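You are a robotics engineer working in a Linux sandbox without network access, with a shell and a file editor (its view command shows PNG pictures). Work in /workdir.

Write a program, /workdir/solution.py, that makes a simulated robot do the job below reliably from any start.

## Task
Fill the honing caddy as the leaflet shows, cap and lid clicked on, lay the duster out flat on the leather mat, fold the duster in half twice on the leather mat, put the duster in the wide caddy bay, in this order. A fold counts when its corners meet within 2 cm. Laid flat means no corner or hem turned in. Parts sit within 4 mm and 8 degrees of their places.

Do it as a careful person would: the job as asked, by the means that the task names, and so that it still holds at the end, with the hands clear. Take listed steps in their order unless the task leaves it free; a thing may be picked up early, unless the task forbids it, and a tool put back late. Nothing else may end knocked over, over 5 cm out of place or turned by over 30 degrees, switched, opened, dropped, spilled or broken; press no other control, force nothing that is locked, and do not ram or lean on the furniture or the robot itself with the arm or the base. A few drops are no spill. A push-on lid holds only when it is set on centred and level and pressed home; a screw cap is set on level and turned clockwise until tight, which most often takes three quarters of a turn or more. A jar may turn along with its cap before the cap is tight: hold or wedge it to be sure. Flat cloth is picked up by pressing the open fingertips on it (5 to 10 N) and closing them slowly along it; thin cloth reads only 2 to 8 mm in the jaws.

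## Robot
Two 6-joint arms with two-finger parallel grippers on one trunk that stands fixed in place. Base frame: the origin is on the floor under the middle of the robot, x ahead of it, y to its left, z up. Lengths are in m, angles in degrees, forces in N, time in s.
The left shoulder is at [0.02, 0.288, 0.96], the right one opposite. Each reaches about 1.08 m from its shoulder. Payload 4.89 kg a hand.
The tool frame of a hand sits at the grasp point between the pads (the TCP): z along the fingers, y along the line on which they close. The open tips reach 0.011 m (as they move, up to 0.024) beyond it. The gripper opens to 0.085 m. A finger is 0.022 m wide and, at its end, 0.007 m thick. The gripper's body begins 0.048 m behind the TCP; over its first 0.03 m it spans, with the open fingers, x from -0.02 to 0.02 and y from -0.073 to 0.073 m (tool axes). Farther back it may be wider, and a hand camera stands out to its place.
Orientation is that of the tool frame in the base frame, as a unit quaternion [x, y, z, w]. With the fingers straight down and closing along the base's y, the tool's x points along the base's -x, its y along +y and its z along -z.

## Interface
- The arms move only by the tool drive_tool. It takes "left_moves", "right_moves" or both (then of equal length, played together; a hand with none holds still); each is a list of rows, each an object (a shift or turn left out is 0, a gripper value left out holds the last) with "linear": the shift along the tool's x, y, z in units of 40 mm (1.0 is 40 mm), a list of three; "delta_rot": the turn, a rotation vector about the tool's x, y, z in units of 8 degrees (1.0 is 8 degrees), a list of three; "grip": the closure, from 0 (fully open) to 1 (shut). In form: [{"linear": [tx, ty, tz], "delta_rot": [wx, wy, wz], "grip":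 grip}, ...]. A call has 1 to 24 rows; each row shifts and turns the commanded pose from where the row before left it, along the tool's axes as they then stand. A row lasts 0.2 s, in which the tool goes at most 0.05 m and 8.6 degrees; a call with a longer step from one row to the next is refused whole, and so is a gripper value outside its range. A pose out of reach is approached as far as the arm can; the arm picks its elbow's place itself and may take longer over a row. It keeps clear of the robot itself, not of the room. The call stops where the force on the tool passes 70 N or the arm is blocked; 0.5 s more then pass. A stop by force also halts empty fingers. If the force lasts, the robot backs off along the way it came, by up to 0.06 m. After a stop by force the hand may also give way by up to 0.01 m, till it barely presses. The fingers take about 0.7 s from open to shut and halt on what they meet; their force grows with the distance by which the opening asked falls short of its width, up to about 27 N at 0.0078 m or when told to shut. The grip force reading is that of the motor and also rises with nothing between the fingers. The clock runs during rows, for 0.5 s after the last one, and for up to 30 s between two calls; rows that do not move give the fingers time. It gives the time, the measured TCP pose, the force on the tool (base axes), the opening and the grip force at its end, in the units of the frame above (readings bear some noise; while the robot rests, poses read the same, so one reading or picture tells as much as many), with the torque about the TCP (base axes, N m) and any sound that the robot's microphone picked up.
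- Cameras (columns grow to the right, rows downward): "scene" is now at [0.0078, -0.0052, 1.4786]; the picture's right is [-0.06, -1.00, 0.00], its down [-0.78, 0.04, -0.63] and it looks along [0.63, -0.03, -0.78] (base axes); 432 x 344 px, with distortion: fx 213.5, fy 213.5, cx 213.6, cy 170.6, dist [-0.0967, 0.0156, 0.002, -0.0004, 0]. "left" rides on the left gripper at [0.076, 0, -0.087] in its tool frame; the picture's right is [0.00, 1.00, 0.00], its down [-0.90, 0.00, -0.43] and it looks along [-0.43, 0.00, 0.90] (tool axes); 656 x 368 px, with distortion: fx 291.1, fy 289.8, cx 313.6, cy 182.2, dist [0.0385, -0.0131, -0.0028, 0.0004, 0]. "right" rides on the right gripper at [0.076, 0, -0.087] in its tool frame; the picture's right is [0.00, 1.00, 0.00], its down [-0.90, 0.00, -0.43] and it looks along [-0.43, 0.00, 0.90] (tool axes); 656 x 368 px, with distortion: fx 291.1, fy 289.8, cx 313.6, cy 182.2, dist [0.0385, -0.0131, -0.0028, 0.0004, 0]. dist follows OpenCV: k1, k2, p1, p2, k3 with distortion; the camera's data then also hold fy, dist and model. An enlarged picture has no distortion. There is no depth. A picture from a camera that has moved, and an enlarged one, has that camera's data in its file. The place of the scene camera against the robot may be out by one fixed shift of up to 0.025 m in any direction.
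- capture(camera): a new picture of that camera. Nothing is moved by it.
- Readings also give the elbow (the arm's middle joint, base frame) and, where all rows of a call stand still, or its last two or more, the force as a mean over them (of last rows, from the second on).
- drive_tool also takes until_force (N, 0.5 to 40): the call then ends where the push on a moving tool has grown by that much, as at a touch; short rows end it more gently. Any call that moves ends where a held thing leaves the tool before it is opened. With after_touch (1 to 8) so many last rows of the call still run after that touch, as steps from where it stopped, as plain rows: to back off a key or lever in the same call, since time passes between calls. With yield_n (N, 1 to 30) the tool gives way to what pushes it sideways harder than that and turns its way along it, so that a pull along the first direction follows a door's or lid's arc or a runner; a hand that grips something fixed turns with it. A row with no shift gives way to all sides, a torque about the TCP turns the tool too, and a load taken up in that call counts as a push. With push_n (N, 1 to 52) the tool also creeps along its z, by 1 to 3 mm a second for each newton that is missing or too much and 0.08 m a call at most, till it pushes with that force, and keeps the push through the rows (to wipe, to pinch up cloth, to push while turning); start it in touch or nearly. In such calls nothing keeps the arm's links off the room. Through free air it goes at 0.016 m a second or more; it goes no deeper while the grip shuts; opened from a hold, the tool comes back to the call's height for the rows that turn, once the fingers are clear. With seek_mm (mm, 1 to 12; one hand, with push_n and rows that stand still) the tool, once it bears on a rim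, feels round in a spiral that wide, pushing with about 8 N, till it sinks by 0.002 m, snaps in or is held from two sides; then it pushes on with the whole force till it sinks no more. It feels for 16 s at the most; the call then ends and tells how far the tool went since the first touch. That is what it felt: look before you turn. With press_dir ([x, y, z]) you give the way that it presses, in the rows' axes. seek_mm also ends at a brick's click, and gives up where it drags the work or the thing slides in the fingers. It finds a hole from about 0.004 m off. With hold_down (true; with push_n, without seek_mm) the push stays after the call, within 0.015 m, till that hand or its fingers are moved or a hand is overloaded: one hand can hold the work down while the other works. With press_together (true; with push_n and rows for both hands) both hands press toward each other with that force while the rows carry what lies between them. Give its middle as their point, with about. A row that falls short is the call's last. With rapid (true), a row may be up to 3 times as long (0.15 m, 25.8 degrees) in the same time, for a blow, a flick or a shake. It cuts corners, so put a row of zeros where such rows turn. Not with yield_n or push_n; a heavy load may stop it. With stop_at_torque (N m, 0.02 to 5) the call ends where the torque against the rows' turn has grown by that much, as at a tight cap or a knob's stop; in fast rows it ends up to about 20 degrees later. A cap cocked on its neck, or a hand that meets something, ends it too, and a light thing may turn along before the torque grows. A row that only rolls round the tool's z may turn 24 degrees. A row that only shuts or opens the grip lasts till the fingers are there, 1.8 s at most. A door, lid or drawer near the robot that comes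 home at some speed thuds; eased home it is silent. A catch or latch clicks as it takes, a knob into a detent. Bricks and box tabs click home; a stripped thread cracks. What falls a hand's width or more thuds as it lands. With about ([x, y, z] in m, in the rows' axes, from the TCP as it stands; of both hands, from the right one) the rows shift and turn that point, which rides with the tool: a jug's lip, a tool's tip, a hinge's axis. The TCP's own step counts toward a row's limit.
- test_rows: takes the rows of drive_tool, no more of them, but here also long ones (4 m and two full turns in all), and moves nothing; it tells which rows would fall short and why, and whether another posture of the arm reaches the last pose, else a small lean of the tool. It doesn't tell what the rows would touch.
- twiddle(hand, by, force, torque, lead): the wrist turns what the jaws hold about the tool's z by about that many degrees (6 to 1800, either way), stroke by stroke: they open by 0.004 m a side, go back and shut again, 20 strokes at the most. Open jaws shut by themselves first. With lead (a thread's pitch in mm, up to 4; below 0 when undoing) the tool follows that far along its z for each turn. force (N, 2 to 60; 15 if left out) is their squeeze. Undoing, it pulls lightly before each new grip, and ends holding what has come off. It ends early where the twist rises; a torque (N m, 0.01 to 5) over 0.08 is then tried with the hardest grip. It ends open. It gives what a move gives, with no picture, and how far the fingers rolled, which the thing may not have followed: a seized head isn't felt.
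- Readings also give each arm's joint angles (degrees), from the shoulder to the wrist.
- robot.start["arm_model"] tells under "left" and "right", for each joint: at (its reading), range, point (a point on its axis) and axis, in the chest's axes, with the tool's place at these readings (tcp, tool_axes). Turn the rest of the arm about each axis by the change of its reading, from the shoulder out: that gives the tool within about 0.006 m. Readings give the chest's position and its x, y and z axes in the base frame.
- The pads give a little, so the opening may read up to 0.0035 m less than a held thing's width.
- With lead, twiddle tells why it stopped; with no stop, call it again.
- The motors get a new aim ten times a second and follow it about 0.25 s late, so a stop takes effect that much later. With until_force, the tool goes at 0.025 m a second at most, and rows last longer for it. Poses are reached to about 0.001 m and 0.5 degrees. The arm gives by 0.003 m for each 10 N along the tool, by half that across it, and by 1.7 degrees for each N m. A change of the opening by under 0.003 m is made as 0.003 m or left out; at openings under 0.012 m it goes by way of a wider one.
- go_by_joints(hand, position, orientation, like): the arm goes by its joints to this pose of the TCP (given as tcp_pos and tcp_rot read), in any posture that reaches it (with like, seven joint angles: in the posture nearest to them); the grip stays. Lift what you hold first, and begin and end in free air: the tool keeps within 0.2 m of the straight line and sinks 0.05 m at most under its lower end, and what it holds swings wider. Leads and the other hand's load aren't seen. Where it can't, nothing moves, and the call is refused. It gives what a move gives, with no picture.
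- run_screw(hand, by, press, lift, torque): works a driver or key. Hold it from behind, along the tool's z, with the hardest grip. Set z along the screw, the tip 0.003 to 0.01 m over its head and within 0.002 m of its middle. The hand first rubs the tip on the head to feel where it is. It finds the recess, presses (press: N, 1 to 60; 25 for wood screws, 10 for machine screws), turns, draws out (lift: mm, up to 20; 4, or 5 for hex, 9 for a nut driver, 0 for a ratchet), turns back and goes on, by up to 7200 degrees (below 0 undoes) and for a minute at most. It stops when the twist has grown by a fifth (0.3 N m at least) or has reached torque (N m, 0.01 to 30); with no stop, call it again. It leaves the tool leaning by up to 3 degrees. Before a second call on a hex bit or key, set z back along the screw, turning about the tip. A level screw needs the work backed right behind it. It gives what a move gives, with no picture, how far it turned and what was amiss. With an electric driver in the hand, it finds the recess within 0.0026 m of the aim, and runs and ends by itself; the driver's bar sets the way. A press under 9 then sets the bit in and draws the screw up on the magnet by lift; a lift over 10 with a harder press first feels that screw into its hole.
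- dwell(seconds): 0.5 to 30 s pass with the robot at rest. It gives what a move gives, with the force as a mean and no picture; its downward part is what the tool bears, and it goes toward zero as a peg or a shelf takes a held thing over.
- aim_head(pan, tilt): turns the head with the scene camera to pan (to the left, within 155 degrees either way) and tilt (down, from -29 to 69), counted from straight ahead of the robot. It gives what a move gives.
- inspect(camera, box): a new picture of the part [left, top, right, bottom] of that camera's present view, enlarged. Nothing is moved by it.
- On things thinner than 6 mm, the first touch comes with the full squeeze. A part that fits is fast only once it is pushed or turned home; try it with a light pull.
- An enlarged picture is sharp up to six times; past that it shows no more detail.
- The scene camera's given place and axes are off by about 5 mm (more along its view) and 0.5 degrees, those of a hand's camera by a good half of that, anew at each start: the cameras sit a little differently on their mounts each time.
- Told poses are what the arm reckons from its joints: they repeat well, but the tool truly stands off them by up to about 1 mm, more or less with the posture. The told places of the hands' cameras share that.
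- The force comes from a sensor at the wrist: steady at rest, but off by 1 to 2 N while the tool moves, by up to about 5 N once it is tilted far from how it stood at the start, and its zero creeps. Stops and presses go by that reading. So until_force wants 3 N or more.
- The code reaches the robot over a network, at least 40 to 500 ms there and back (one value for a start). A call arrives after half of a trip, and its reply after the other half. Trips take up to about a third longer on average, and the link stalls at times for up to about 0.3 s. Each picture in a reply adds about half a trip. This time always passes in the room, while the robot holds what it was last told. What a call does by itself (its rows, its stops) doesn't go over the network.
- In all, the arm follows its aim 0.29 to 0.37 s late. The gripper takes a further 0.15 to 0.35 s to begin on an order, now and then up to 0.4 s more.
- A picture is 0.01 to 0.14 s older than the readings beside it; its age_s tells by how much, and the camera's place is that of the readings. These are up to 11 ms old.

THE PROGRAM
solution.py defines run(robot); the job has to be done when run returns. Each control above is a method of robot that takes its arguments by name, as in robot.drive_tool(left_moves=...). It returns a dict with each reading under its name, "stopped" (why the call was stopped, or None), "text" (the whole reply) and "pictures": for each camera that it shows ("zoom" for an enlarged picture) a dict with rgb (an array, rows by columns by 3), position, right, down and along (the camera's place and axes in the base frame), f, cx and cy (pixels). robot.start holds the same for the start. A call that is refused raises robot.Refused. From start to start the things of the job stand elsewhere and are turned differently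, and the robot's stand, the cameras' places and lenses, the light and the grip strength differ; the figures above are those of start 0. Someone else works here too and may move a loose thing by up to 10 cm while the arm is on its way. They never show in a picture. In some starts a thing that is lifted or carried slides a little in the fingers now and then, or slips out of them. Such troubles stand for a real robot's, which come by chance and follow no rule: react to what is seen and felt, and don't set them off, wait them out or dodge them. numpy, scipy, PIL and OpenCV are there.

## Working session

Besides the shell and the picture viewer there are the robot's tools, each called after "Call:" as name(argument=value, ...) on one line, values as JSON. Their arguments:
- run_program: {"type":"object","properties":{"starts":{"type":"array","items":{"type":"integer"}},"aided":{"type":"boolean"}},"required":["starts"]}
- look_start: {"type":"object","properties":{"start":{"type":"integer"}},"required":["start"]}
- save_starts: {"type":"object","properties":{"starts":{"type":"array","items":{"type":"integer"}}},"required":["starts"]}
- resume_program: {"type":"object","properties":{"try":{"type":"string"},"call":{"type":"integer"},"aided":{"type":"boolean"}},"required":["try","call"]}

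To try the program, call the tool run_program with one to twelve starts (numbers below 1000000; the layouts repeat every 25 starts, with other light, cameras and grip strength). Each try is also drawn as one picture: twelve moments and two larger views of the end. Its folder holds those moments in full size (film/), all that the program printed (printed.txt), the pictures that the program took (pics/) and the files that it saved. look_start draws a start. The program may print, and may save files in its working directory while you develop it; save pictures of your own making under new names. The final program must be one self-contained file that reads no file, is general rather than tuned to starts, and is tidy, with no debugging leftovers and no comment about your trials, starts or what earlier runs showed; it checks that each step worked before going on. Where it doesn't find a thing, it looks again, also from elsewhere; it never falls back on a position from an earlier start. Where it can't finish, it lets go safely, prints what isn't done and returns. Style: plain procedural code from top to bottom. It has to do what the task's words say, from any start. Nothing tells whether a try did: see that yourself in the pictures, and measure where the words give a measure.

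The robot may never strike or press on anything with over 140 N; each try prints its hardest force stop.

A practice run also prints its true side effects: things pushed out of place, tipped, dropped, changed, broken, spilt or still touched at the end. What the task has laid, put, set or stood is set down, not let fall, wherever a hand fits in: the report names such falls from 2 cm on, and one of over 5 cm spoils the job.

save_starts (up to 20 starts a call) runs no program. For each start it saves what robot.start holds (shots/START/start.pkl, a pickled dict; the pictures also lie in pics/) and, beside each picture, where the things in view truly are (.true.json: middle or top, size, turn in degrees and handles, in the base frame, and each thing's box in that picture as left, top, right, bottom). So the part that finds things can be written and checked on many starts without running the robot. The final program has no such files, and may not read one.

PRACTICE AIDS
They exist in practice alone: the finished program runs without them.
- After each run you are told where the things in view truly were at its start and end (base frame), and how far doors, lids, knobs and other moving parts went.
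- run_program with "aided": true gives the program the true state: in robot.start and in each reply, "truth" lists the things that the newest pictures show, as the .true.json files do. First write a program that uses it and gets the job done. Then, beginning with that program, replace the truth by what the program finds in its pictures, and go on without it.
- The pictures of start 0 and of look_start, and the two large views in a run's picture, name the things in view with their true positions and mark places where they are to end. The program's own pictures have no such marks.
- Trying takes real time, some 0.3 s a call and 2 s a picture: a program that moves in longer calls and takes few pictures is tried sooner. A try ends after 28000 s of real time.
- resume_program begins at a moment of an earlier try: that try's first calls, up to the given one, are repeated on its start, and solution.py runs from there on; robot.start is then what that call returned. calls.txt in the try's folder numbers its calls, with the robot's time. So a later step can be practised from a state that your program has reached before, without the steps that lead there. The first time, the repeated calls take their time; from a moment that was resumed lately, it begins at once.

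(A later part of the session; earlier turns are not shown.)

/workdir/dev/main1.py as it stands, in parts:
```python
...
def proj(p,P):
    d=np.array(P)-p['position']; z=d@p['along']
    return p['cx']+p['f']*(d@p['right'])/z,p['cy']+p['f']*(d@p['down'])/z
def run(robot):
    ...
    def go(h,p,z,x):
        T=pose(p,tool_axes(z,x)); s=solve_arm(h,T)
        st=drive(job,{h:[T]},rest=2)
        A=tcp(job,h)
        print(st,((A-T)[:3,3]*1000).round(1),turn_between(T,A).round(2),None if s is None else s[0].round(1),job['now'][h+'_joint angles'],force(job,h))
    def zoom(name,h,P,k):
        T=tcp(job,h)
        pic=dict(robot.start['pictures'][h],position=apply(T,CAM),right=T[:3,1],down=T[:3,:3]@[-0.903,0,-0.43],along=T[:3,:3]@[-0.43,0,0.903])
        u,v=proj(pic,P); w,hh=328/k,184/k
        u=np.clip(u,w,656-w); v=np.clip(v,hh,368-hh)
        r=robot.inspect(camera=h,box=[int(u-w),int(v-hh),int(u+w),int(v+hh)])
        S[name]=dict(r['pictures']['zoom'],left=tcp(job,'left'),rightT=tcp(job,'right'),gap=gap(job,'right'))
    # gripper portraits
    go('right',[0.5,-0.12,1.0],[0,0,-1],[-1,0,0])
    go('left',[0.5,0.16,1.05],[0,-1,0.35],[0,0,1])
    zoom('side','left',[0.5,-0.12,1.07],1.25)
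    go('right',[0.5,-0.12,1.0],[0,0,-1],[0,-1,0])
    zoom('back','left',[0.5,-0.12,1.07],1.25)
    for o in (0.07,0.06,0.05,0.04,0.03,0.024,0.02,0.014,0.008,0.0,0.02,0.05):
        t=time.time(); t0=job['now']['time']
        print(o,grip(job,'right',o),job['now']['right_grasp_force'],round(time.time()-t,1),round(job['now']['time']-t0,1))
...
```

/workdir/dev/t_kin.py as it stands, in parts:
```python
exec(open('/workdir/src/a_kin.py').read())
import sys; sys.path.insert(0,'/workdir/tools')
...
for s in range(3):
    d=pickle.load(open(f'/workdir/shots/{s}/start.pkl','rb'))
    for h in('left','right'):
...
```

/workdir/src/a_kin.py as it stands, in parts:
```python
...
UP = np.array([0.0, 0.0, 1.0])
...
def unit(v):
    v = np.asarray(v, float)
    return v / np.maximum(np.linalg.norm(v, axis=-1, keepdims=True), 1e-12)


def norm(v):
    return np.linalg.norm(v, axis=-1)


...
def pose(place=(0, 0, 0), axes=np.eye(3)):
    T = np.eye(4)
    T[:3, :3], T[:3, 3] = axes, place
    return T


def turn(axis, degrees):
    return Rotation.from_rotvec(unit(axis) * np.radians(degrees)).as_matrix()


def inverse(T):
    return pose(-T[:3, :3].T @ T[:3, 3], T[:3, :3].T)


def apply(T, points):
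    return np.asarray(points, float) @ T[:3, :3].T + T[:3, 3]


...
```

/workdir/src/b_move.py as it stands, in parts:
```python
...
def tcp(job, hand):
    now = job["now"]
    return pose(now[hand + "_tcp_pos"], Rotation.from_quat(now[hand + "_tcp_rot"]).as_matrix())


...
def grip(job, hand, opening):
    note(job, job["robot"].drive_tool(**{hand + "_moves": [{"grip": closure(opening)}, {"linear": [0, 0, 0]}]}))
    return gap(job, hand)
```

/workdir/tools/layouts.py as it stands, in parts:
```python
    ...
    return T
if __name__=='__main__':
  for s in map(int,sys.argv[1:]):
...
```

View /workdir/pics/m1.png

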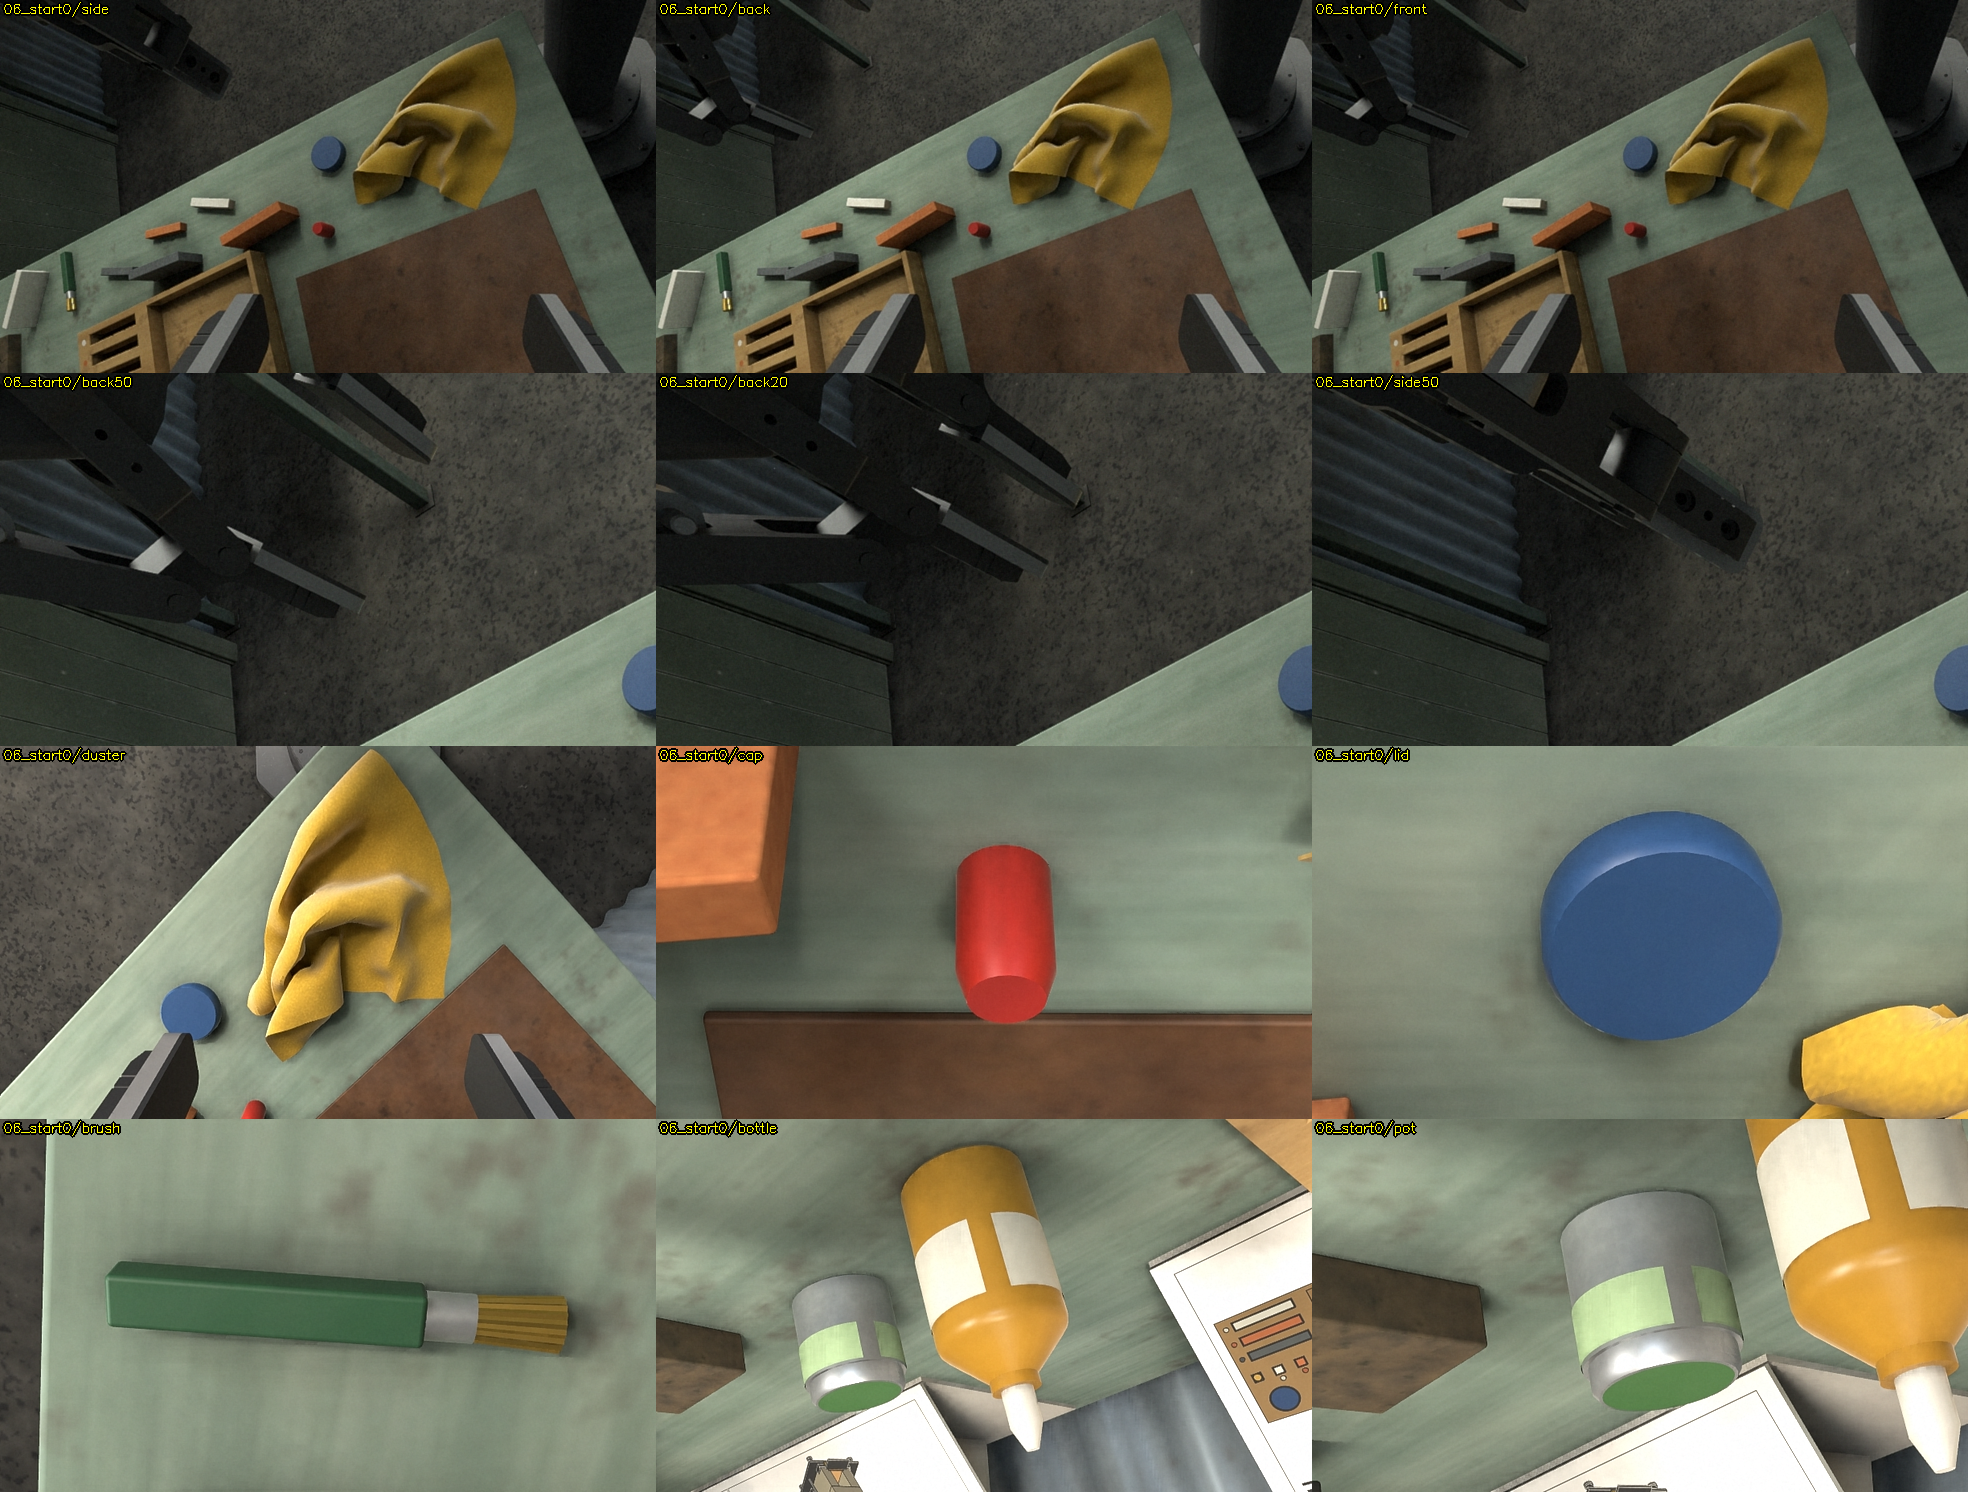

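View /workdir/pics/m2.png

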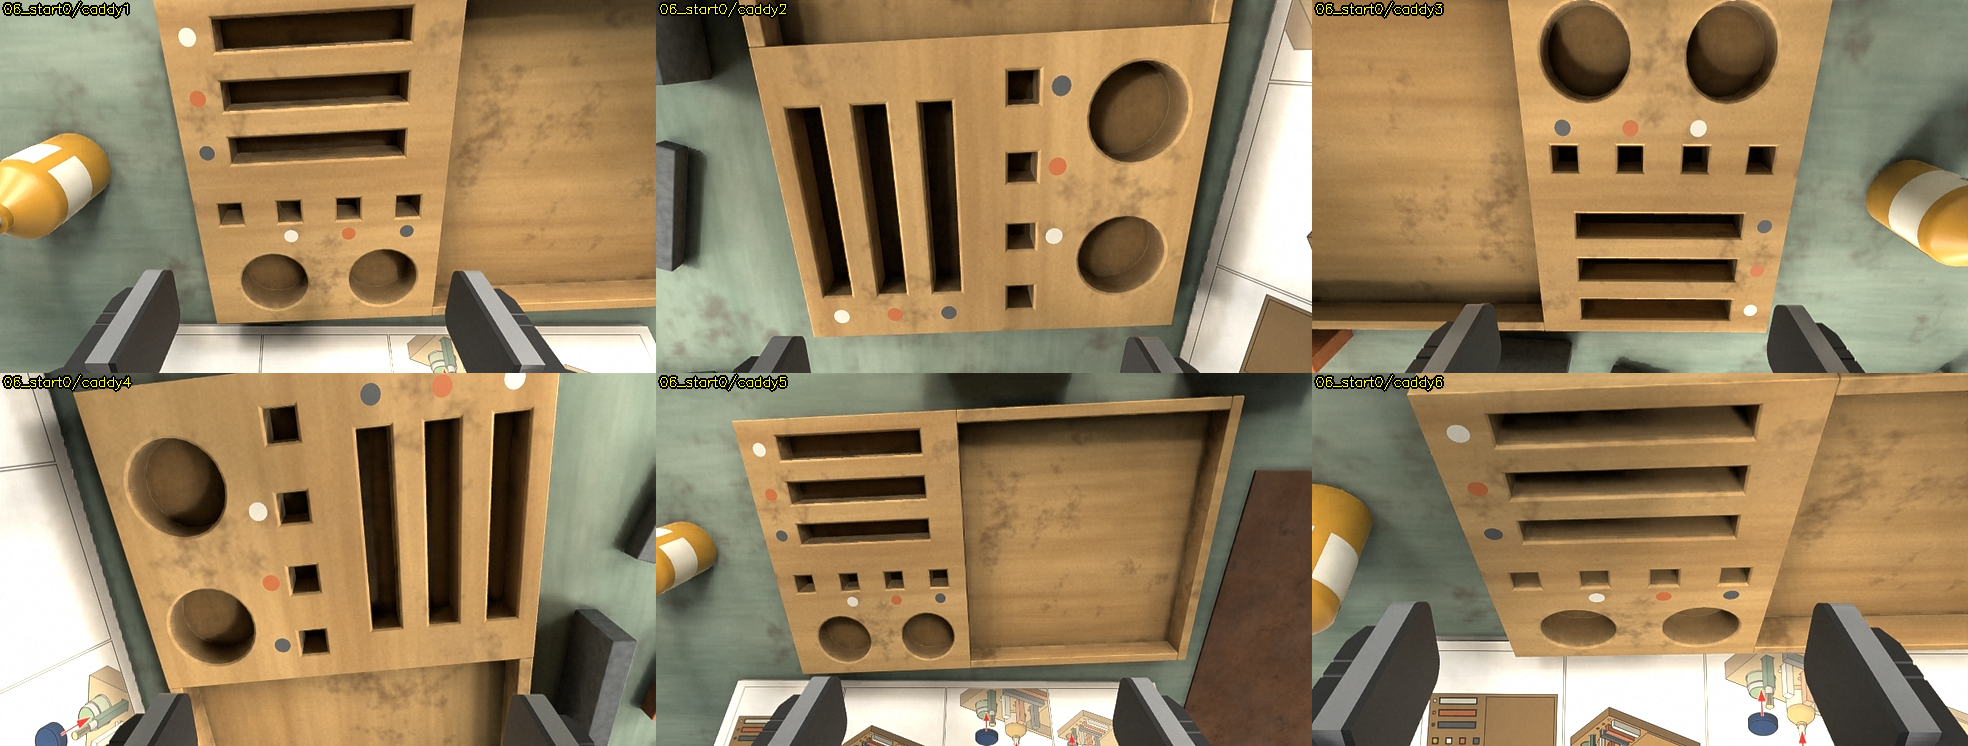

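```bash
cd /workdir && cat > dev/meas1.py <<'E'
exec(open('/workdir/src/a_kin.py').read())
import pickle
np.set_printoptions(suppress=True,precision=4,linewidth=160)
def campose(p): return pose(p['position'],Rotation.from_matrix(np.c_[p['right'],p['down'],p['along']]).as_matrix())
for s in (0,1,2,3,4,25,26):
    d=pickle.load(open(f'/workdir/shots/{s}/start.pkl','rb'))
    h='right';p=d['pictures'][h]
    T=pose(d[h+'_tcp_pos'],Rotation.from_quat(d[h+'_tcp_rot']).as_matrix())
    M=inverse(T)@campose(p); print(s,M[:3,3],M[:3,2],M[:3,0],p['f'],p['cx'],p['cy'],d['pictures']['left']['f'],d['pictures']['scene']['position'],d['pictures']['scene']['f'])
S=pickle.load(open('/workdir/runs/006_start0/S.pkl','rb'))
def proj(p,P,D=np.eye(4)):
    q=apply(inverse(campose(p)@D),P); return q[...,:2]/q[...,2:]*p['f']+[p['cx'],p['cy']]
def back(p,uv,z,D=np.eye(4)):
    T=campose(p)@D; d=T[:3,:3]@[(uv[0]-p['cx'])/p['f'],(uv[1]-p['cy'])/p['f'],1]; return T[:3,3]+d*(z-T[2,3])/d[2]
obs={1:[(187,37),(197,99),(207,153),(291,236),(348,233),(406,231)],2:[(841,316),(895,314),(949,312),(1054,236),(1057,166),(1061,85)],3:[(1750,310),(1757,270),(1764,226),(1698,128),(1630,128),(1562,128)],
4:[(515,378),(442,385),(370,393),(258,511),(271,583),(283,645)],5:[(759,450),(771,495),(781,536),(852,601),(896,600),(940,598)],6:[(1458,433),(1477,489),(1493,534),(1597,597),(1663,596),(1731,595)]}
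O=[]
for k,pts in obs.items():
    p=S['caddy%d'%k]; im=p['rgb'].astype(np.float32)
    for j,(u,v) in enumerate(pts):
        u-=656*((k-1)%3); v-=373*((k-1)//3)
        if v<15: continue
        w=im[v-15:v+16,u-15:u+16]; c=w[13:18,13:18].mean((0,1)); d=norm(w-c); bg=np.median(np.r_[d[0],d[-1]])
        m=ndimage.label(d<bg/2)[0]; m=m==m[15,15]; cy,cx=ndimage.center_of_mass(m)
        O.append((p,j,np.array([u-15+cx,v-15+cy])))
C=pose([0.845,-0.231,0.77],turn(UP,-42))
X0=np.array([np.mean([back(p,uv,0.77) for p,j,uv in O if j==i],0) for i in range(6)])
def D(x): return pose(x[:3],Rotation.from_rotvec(x[3:6]).as_matrix())
def res(x):
    X=np.c_[x[7:].reshape(6,2),np.full(6,x[6])]
    return np.r_[np.concatenate([proj(p,X[j],D(x))-uv for p,j,uv in O]),x[:3]/0.003*.5,x[3:6]/0.005*.5]
r=optimize.least_squares(res,np.r_[np.zeros(6),0.77,X0[:,:2].ravel()])
print(r.x[:3]*1000,np.degrees(r.x[3:6]),r.x[6],np.sqrt(np.mean(r.fun**2)), np.sqrt(np.diag(np.linalg.inv(r.jac.T@r.jac)))[:7]*1000)
X=np.c_[r.x[7:].reshape(6,2),np.full(6,r.x[6])]
print(apply(inverse(C),X)*1000)
pickle.dump(D(r.x),open('/workdir/dev/D0.pkl','wb'))
g=np.stack(np.meshgrid(np.arange(-20,190,0.25),np.arange(115,-115,-0.25)),-1)/1000
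P=apply(C,np.concatenate([g,np.full(g.shape[:2]+(1,),r.x[6]-0.77)],-1))
ims=[]
for k in(2,3):
    p=S['caddy%d'%k]; uv=proj(p,P,D(r.x)).astype(np.float32)
    im=cv2.remap(p['rgb'][...,::-1].copy(),uv,None,cv2.INTER_CUBIC)
    for x in range(-20,190,10):
        cv2.putText(im,str(x),((x+20)*4-10,12),0,0.4,(0,255,255),1)
        for y in range(-110,115,10):
            cv2.circle(im,((x+20)*4,(115-y)*4),1,(255,255,0),-1)
            if x==-20: cv2.putText(im,str(y),(2,(115-y)*4+4),0,0.4,(0,255,255),1)
    ims.append(im)
cv2.imwrite('/workdir/pics/m1.png',np.hstack(ims))
E
python3 dev/meas1.py
```

```text
0 [ 0.0757  0.0001 -0.0865] [-0.4296  0.0012  0.903 ] [ 0.0006  1.     -0.001 ] 291.1 313.6 182.2 291.1 [ 0.0078 -0.0052  1.4786] 213.5
1 [ 0.0759 -0.0005 -0.0866] [-0.4295  0.001   0.9031] [-0.0009  1.     -0.0016] 291.1 313.6 182.2 291.1 [ 0.0089 -0.008   1.4801] 212.9
2 [ 0.0767  0.0008 -0.0864] [-0.4302 -0.0009  0.9027] [-0.0005  1.      0.0008] 291.1 313.6 182.2 291.1 [ 0.0095 -0.0067  1.4807] 232.7
3 [ 0.0768 -0.0006 -0.0866] [-0.4308 -0.0007  0.9025] [-0.0007  1.      0.0005] 291.1 313.6 182.2 291.1 [0.01   0.0038 1.4812] 255.7
4 [ 0.0771 -0.0005 -0.0863] [-0.43   -0.0007  0.9028] [-0.0006  1.      0.0005] 291.1 313.6 182.2 291.1 [ 0.0066 -0.0037  1.477 ] 238.1
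25 [ 0.077   0.0003 -0.0867] [-0.4317 -0.0005  0.902 ] [-0.0003  1.      0.0004] 291.1 313.6 182.2 291.1 [ 0.0079 -0.0027  1.4786] 227.8
26 [ 0.077   0.0001 -0.0865] [-0.4286  0.0002  0.9035] [-0.0004  1.     -0.0005] 291.1 313.6 182.2 291.1 [ 0.0077 -0.0054  1.4784] 206.0
[-1.0199 -1.5549  2.0393] [-0.2051 -0.2603 -0.0861] 0.7689339496368175 0.1879181737284296 [0.7903 0.9885 2.1501 3.2724 3.1799 3.1088 1.0728]
[[160.3653 -86.857   -1.0661]
 [160.5005 -55.9628  -1.0661]
 [160.5881 -24.9578  -1.0661]
 [115.9749  33.0005  -1.0661]
 [ 79.0868  33.0493  -1.0661]
 [ 42.1982  33.2212  -1.0661]]
```

View /workdir/pics/m1.png

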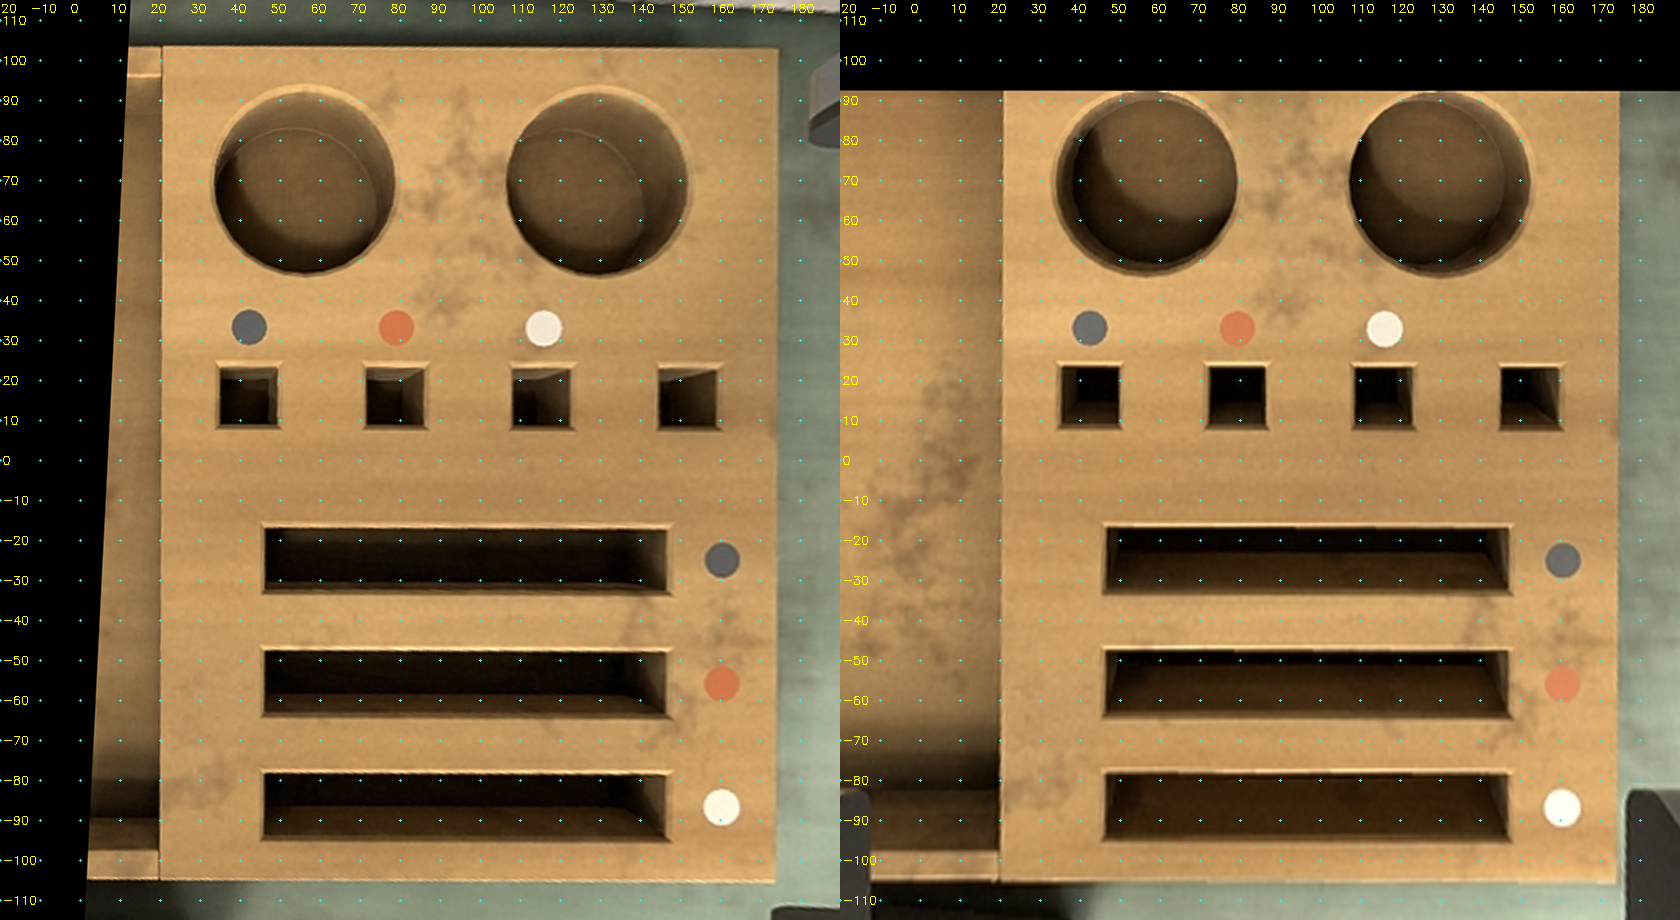

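```bash
cd /workdir && python3 - <<'E'
s=open('dev/main1.py').read()
i=s.index("    # gripper portraits"); j=s.index("    pickle.dump")
new='''    go('left',[0.5,0.12,1.12],[0,0,-1],[-1,0,0])
    go('right',[0.66,-0.25,0.93],[1,0,-0.0],[0,0,1])
    go('left',[0.6,-0.19,1.12],[0,-0.43,-0.903],[0,-1,0])
    zoom('back85','left',[0.59,-0.25,0.93],1.3)
    for o in (0.05,0.02):
        grip(job,'right',o); zoom('back%d'%(o*1000),'left',[0.62,-0.25,0.93],2)
    go('right',[0.66,-0.25,0.93],[1,0,-0.0],[0,-1,0])
    zoom('side20','left',[0.59,-0.27,0.93],1.5)
    go('left',[0.5,0.1,1.12],[0,0,-1],[-1,0,0])
    go('left',[0.35,0.35,1.0],[0,0,-1],[-1,0,0])
    go('right',[0.7,0.0,1.2],[1,0.8,0.3],[0,0,1])
    zoom('wall1','right',[0.59,-0.27,0.93],1.0)
    go('right',[0.7,0.0,0.95],[1,0.8,0.4],[0,0,1])
    zoom('wall2','right',[0.59,-0.27,0.93],1.0)
'''
open('dev/main2.py','w').write(s[:i]+new+s[j:])
E
cat src/a_kin.py src/b_move.py dev/main2.py > solution.py
```

```text
(no output)
```

Call:
run_program(starts=[0], aided=true)

```text
start 0: the program ran to its end; ended at 32 s after 17 calls; force stops 0; side effects: none; picture: runs/007_start0/film.png
truly, at the start (base frame, m): honing caddy middle [0.845, -0.231, 0.755], turned -42.0 degrees; coarse bench stone middle [0.736, -0.326, 0.761], turned -47.0 degrees; coarse slip stone middle [0.796, -0.433, 0.746], turned 0.0 degrees; medium bench stone middle [0.613, -0.2, 0.761], turned -38.0 degrees; medium slip stone middle [0.698, -0.377, 0.746], turned -135.0 degrees; fine bench stone middle [0.939, -0.603, 0.761], turned -161.0 degrees; fine slip stone middle [0.623, -0.312, 0.746], turned -135.0 degrees; brass wire brush middle [0.87, -0.542, 0.746], turned -129.0 degrees; honing oil bottle middle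 [1.028, -0.412, 0.79], turned 98.0 degrees; polishing paste pot middle [1.102, -0.459, 0.764], turned 71.0 degrees; nozzle cap middle [0.577, -0.114, 0.754], turned -62.0 degrees; paste pot lid middle [0.487, -0.163, 0.746], turned 53.0 degrees; duster middle [0.421, -0.048, 0.754], its own corners [[0.529, -0.089, 0.749], [0.482, -0.117, 0.744], [0.306, -0.001, 0.741], [0.477, 0.046, 0.741]], 41% lying open; leather mat top [0.651, 0.092, 0.743], turned -45.0 degrees; wide caddy bay top [0.79, -0.182, 0.748], turned -42.0 degrees
truly, at the end (base frame, m): honing caddy middle [0.845, -0.231, 0.755], turned -42.0 degrees; coarse bench stone middle [0.736, -0.326, 0.761], turned -47.0 degrees; medium bench stone middle [0.614, -0.201, 0.761], turned -38.0 degrees; medium slip stone middle [0.698, -0.377, 0.746], turned -135.0 degrees; fine slip stone middle [0.623, -0.312, 0.746], turned -135.0 degrees; honing oil bottle middle [1.028, -0.412, 0.79], turned 98.0 degrees; polishing paste pot middle [1.102, -0.459, 0.764], turned 71.0 degrees; nozzle cap middle [0.577, -0.114, 0.754], turned -62.0 degrees; paste pot lid middle [0.487, -0.163, 0.746], turned 53.0 degrees; duster middle [0.421, -0.048, 0.754], its own corners [[0.529, -0.089, 0.749], [0.482, -0.117, 0.744], [0.306, -0.001, 0.741], [0.477, 0.046, 0.741]], 41% lying open; leather mat top [0.651, 0.092, 0.743], turned -45.0 degrees; wide caddy bay top [0.79, -0.182, 0.748], turned -42.0 degrees; honing caddy leaflet middle [1.039, -0.093, 0.873], turned -45.0 degrees
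None [-0.2 -0.4 -0.2] [0. 0. 0.] [19.7  3.2 90.  93.3 90.  19.7] [19.8, 3.3, 0.0, 90.0, 93.3, 90.0, 19.7] [ 0.7 -0.7  1. ]
None [-2.8 -1.8  3.5] [-3.   -0.41  4.62] None [7.3, 51.4, 0.0, 122.4, 263.2, 100.3, -175.3] [ 2.7 -2.9  0.9]
None [ 0.1  0.5 -0.2] [ 0.11 -0.06 -0.14] [ 32.7  34.2  55.5 104.1  68.8 125.4] [32.7, 34.1, 0.0, 55.7, 104.3, 68.9, 125.5] [ 1.1 -0.3  0.3]
None [-0.7  0.7 -0.2] [ 0.06  0.06 -0.06] [  5.6  52.2 122.3 264.6  95.6 -90. ] [5.7, 52.3, 0.0, 122.4, 264.8, 95.6, -90.1] [ 3.  -3.   0.9]
None [-0.2 -0.6 -0.1] [-0.23  0.23  0.11] [21.8  4.8 88.3 93.1 90.  21.8] [21.9, 5.1, 0.0, 88.0, 92.8, 90.1, 21.9] [ 0.2 -0.9  0.6]
None [ 0.4 -0.4 -1.2] [0.11 0.   0.11] [-13.1 -30.6 133.  102.3  90.  -13.1] [-13.1, -30.5, 0.0, 133.0, 102.5, 90.0, -13.2] [0.7 0.  0.3]
None [-1.1 -0.5  0. ] [0.07 0.05 0.19] None [16.2, 35.0, 0.0, 96.5, 235.8, 68.2, -174.4] [ 3.7 -2.3  0. ]
stopped in row 8 (right hand): the arm was blocked (forearm on something outside); the commanded pose is now the measured one [-0.1  0.1 45.2] [ 0.   -0.3  -0.03] None [16.5, 59.4, 0.0, 92.7, 260.3, 69.0, -173.3] [ 3.5 -2.4  0. ]
```

```bash
cd /workdir && cat > dev/meas2.py <<'E'
exec(open('/workdir/src/a_kin.py').read())
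import pickle
np.set_printoptions(suppress=True,precision=4,linewidth=160)
def campose(p): return pose(p['position'],Rotation.from_matrix(np.c_[p['right'],p['down'],p['along']]).as_matrix())
def proj(p,P,D=np.eye(4)):
    q=apply(inverse(campose(p)@D),P); return q[...,:2]/q[...,2:]*p['f']+[p['cx'],p['cy']]
def rect(p,T,ax,ay,xr,yr,s=4,D=np.eye(4),gamma=1,off=(0,0,0),step=10):
    g=np.stack(np.meshgrid(np.arange(*xr,1/s),np.arange(*yr,1/s)),-1)/1000
    P=apply(T,g[...,:1]*np.array(ax)+g[...,1:]*np.array(ay)+np.array(off))
    im=cv2.remap(p['rgb'][...,::-1].copy(),proj(p,P,D).astype(np.float32),None,cv2.INTER_CUBIC)
    im=(255*(im/255)**gamma).astype(np.uint8)
    for x in range(xr[0],xr[1],step):
        if x%20==0 or s>4: cv2.putText(im,str(x),((x-xr[0])*s-10,12),0,0.4,(0,255,255),1)
        for y in range(yr[0],yr[1],step):
            cv2.circle(im,((x-xr[0])*s,(y-yr[0])*s),1,(255,0,255),-1)
            if x==xr[0]: cv2.putText(im,str(y),(2,(y-yr[0])*s+4),0,0.4,(0,255,255),1)
    return im
if __name__=='__main__':
    S=pickle.load(open('/workdir/runs/007_start0/S.pkl','rb'))
    ims=[rect(S[n],S[n]['rightT'],[0,1,0],[0,0,1],(-80,80),(-160,30),3,gamma=.55,off=(0.011,0,0)) for n in('back85','back50','back20')]
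    ims.append(rect(S['side20'],S['side20']['rightT'],[1,0,0],[0,0,1],(-50,120),(-160,30),3,gamma=.55))
    w=np.hstack([S[n]['rgb'][::-1,::-1,::-1] for n in('wall1','wall2')]); a=np.hstack(ims)
    cv2.imwrite('/workdir/pics/m1.png',np.vstack([a,np.pad(w,((0,0),(0,a.shape[1]-w.shape[1]),(0,0)))]))
E
python3 dev/meas2.py
```

```text
(no output)
```

View /workdir/pics/m1.png

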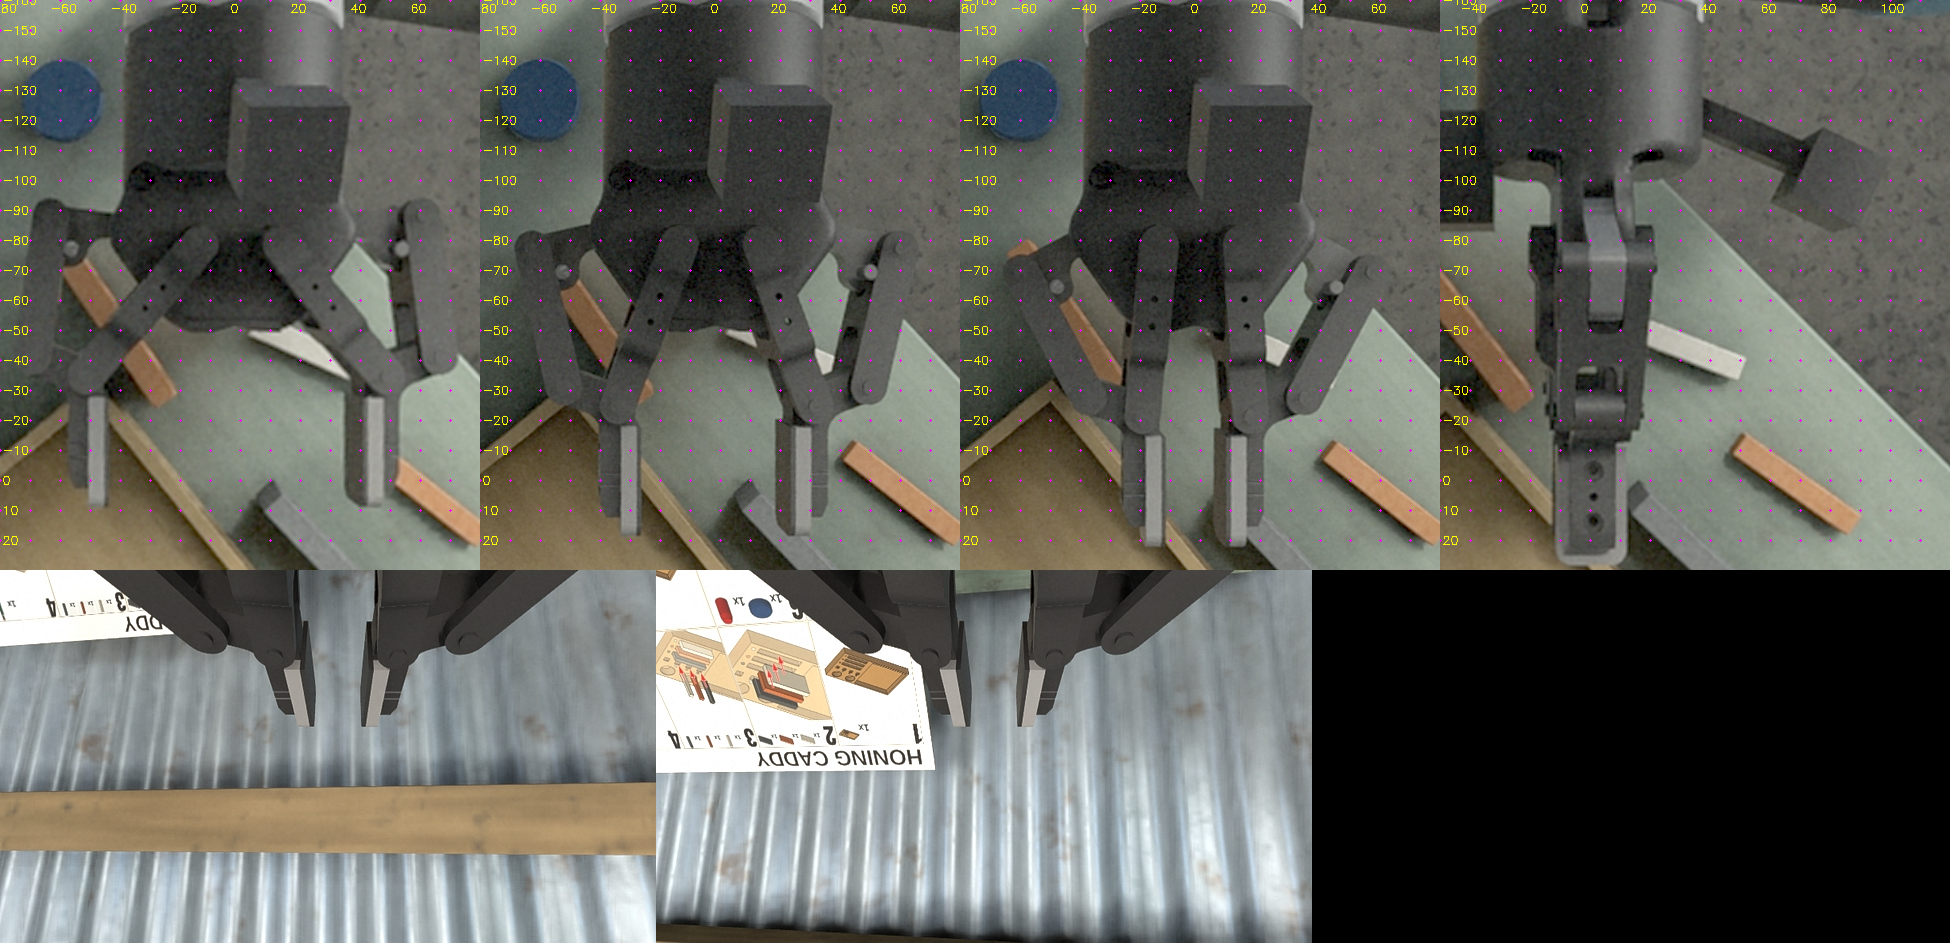

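```bash
cd /workdir && cat > dev/meas3.py <<'E'
import sys; sys.path.insert(0,'/workdir/dev')
from meas2 import *
import json
D0=pickle.load(open('/workdir/dev/D0.pkl','rb'))
S=pickle.load(open('/workdir/runs/007_start0/S.pkl','rb'))
M=pose([0.651,0.092,0],turn(UP,-45)); Mi=inverse(M)
def ray(p,uv,D=np.eye(4)):
    T=campose(p)@D; return T[:3,3],unit(T[:3,:3]@[(uv[0]-p['cx'])/p['f'],(uv[1]-p['cy'])/p['f'],1])
def tri(rs):
    A=sum(np.eye(3)-np.outer(d,d) for o,d in rs); b=sum((np.eye(3)-np.outer(d,d))@o for o,d in rs); return np.linalg.solve(A,b)
f1=lambda u,v: ray(S['wall1'],(655-u,367-(v-570)),D0); f2=lambda u,v: ray(S['wall2'],(655-(u-656),367-(v-570)),D0)
print('rust',apply(Mi,tri([f1(95,748),f2(735,868)])),apply(Mi,tri([f1(548,738),f2(1247,874)])))
def onv(r,v):
    o,d=apply(Mi,r[0]),Mi[:3,:3]@r[1]; return o+d*(v-o[1])/d[1]
z=json.load(open('/workdir/runs/004_start0/pics/008_zoom.json')); z={k:np.array(v) for k,v in z.items()}
fz=lambda u,v: ray(z,((u-864)/2,(v-688)/2))
for v in(0.16,0.18,0.2,0.22,0.24,0.26): print(v,'beam low',onv(f1(328,788),v)[2],onv(f2(900,940),v)[2],onv(fz(1000,742),v)[2],'top',onv(f1(328,853),v)[2])
def onz(r,zz): return apply(Mi,r[0]+r[1]*(zz-r[0][2])/r[1][2])
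for n,uv in dict(back1=(870,1136),back2=(1080,993),front1=(1400,1374),front2=(1603,846),mat1=(926,1167),mat2=(1098,1031),mat3=(1254,1121),mat4=(1093,1307),leafL=(1167,1043),leafR=(1306,920),leafback=(1080,997),l2=(1340,885),l2r=(1422,818),forge1=(1422,878),forge2=(1508,903),tile1=(1401,913),tile2=(1476,933)).items(): print(n,onz(fz(*uv),0.74))
print('leaf top left',apply(Mi,tri([fz(1074,869),f2(934,770)])), 'mid',apply(Mi,[1.039,-0.093,0.873]))
d=pickle.load(open('/workdir/shots/0/start.pkl','rb'))['pictures']['left']
print('corner',onz(ray(d,(541,154)),0.74))
S=pickle.load(open('/workdir/runs/006_start0/S.pkl','rb'))
print('front corner',onz(ray(S['duster'],(320,60)),0.74),onz(ray(S['duster'],(60,320)),0.74),onz(ray(S['duster'],(620,200)),0.74))
ims=[]
for n,c,xr,yr,s in(('bottle',[1.028,-0.412,0.739],(-30,30),(-10,110),7),('pot',[1.102,-0.459,0.739],(-30,30),(-10,110),7),('cap',[0.577,-0.114,0.739],(-20,20),(-10,110),7),('lid',[0.487,-0.163,0.739],(-30,30),(-10,110),7)):
    p=S[n]; a=np.array(c)-p['position']; ax=unit(np.cross(a,UP))
    ims.append(rect(p,pose(c),ax,UP,xr,yr,s,D0))
ims.append(rect(S['brush'],pose([0.87,-0.542,0.7455],turn(UP,-39)),[1,0,0],[0,1,0],(-20,20),(-60,60),7,D0))
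cv2.imwrite('/workdir/pics/m1.png',np.hstack(ims))
E
python3 dev/meas3.py
```

```text
rust [0.5189 0.2818 1.1451] [-0.1781  0.3072  1.1409]
0.16 beam low 1.2257235479044961 1.1759383809132857 1.228608539720022 top 1.286676376535703
0.18 beam low 1.2236648623712085 1.184922969546942 1.2204360613499141 top 1.2888189664067133
0.2 beam low 1.2216061768379207 1.1939075581805985 1.212263582979806 top 1.290961556277724
0.22 beam low 1.219547491304633 1.2028921468142548 1.2040911046096983 top 1.2931041461487343
0.24 beam low 1.217488805771345 1.2118767354479112 1.1959186262395902 top 1.2952467360197446
0.26 beam low 1.2154301202380573 1.2208613240815673 1.1877461478694824 top 1.297389325890755
back1 [-0.1731  0.2496  0.74  ]
back2 [0.1996 0.2375 0.74  ]
front1 [-0.0279 -0.4669  0.74  ]
front2 [ 1.2758 -0.3753  0.74  ]
mat1 [-0.1585  0.1434  0.74  ]
mat2 [0.1508 0.1443 0.74  ]
mat3 [ 0.1476 -0.1638  0.74  ]
mat4 [-0.1594 -0.1644  0.74  ]
leafL [0.1938 0.0357 0.74  ]
leafR [0.612  0.0356 0.74  ]
leafback [0.1923 0.2297 0.74  ]
l2 [0.7672 0.0452 0.74  ]
l2r [1.1703 0.0338 0.74  ]
forge1 [ 0.8951 -0.0866  0.74  ]
forge2 [ 0.9033 -0.2723  0.74  ]
tile1 [ 0.7431 -0.108   0.74  ]
tile2 [ 0.7624 -0.2563  0.74  ]
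leaf top left [0.187  0.178  1.0128] mid [0.4052 0.1435 0.873 ]
corner [-0.2168  0.2515  0.74  ]
front corner [-0.1274 -0.3342  0.74  ] [ 0.1804 -0.3429  0.74  ] [-0.2234 -0.0839  0.74  ]
```

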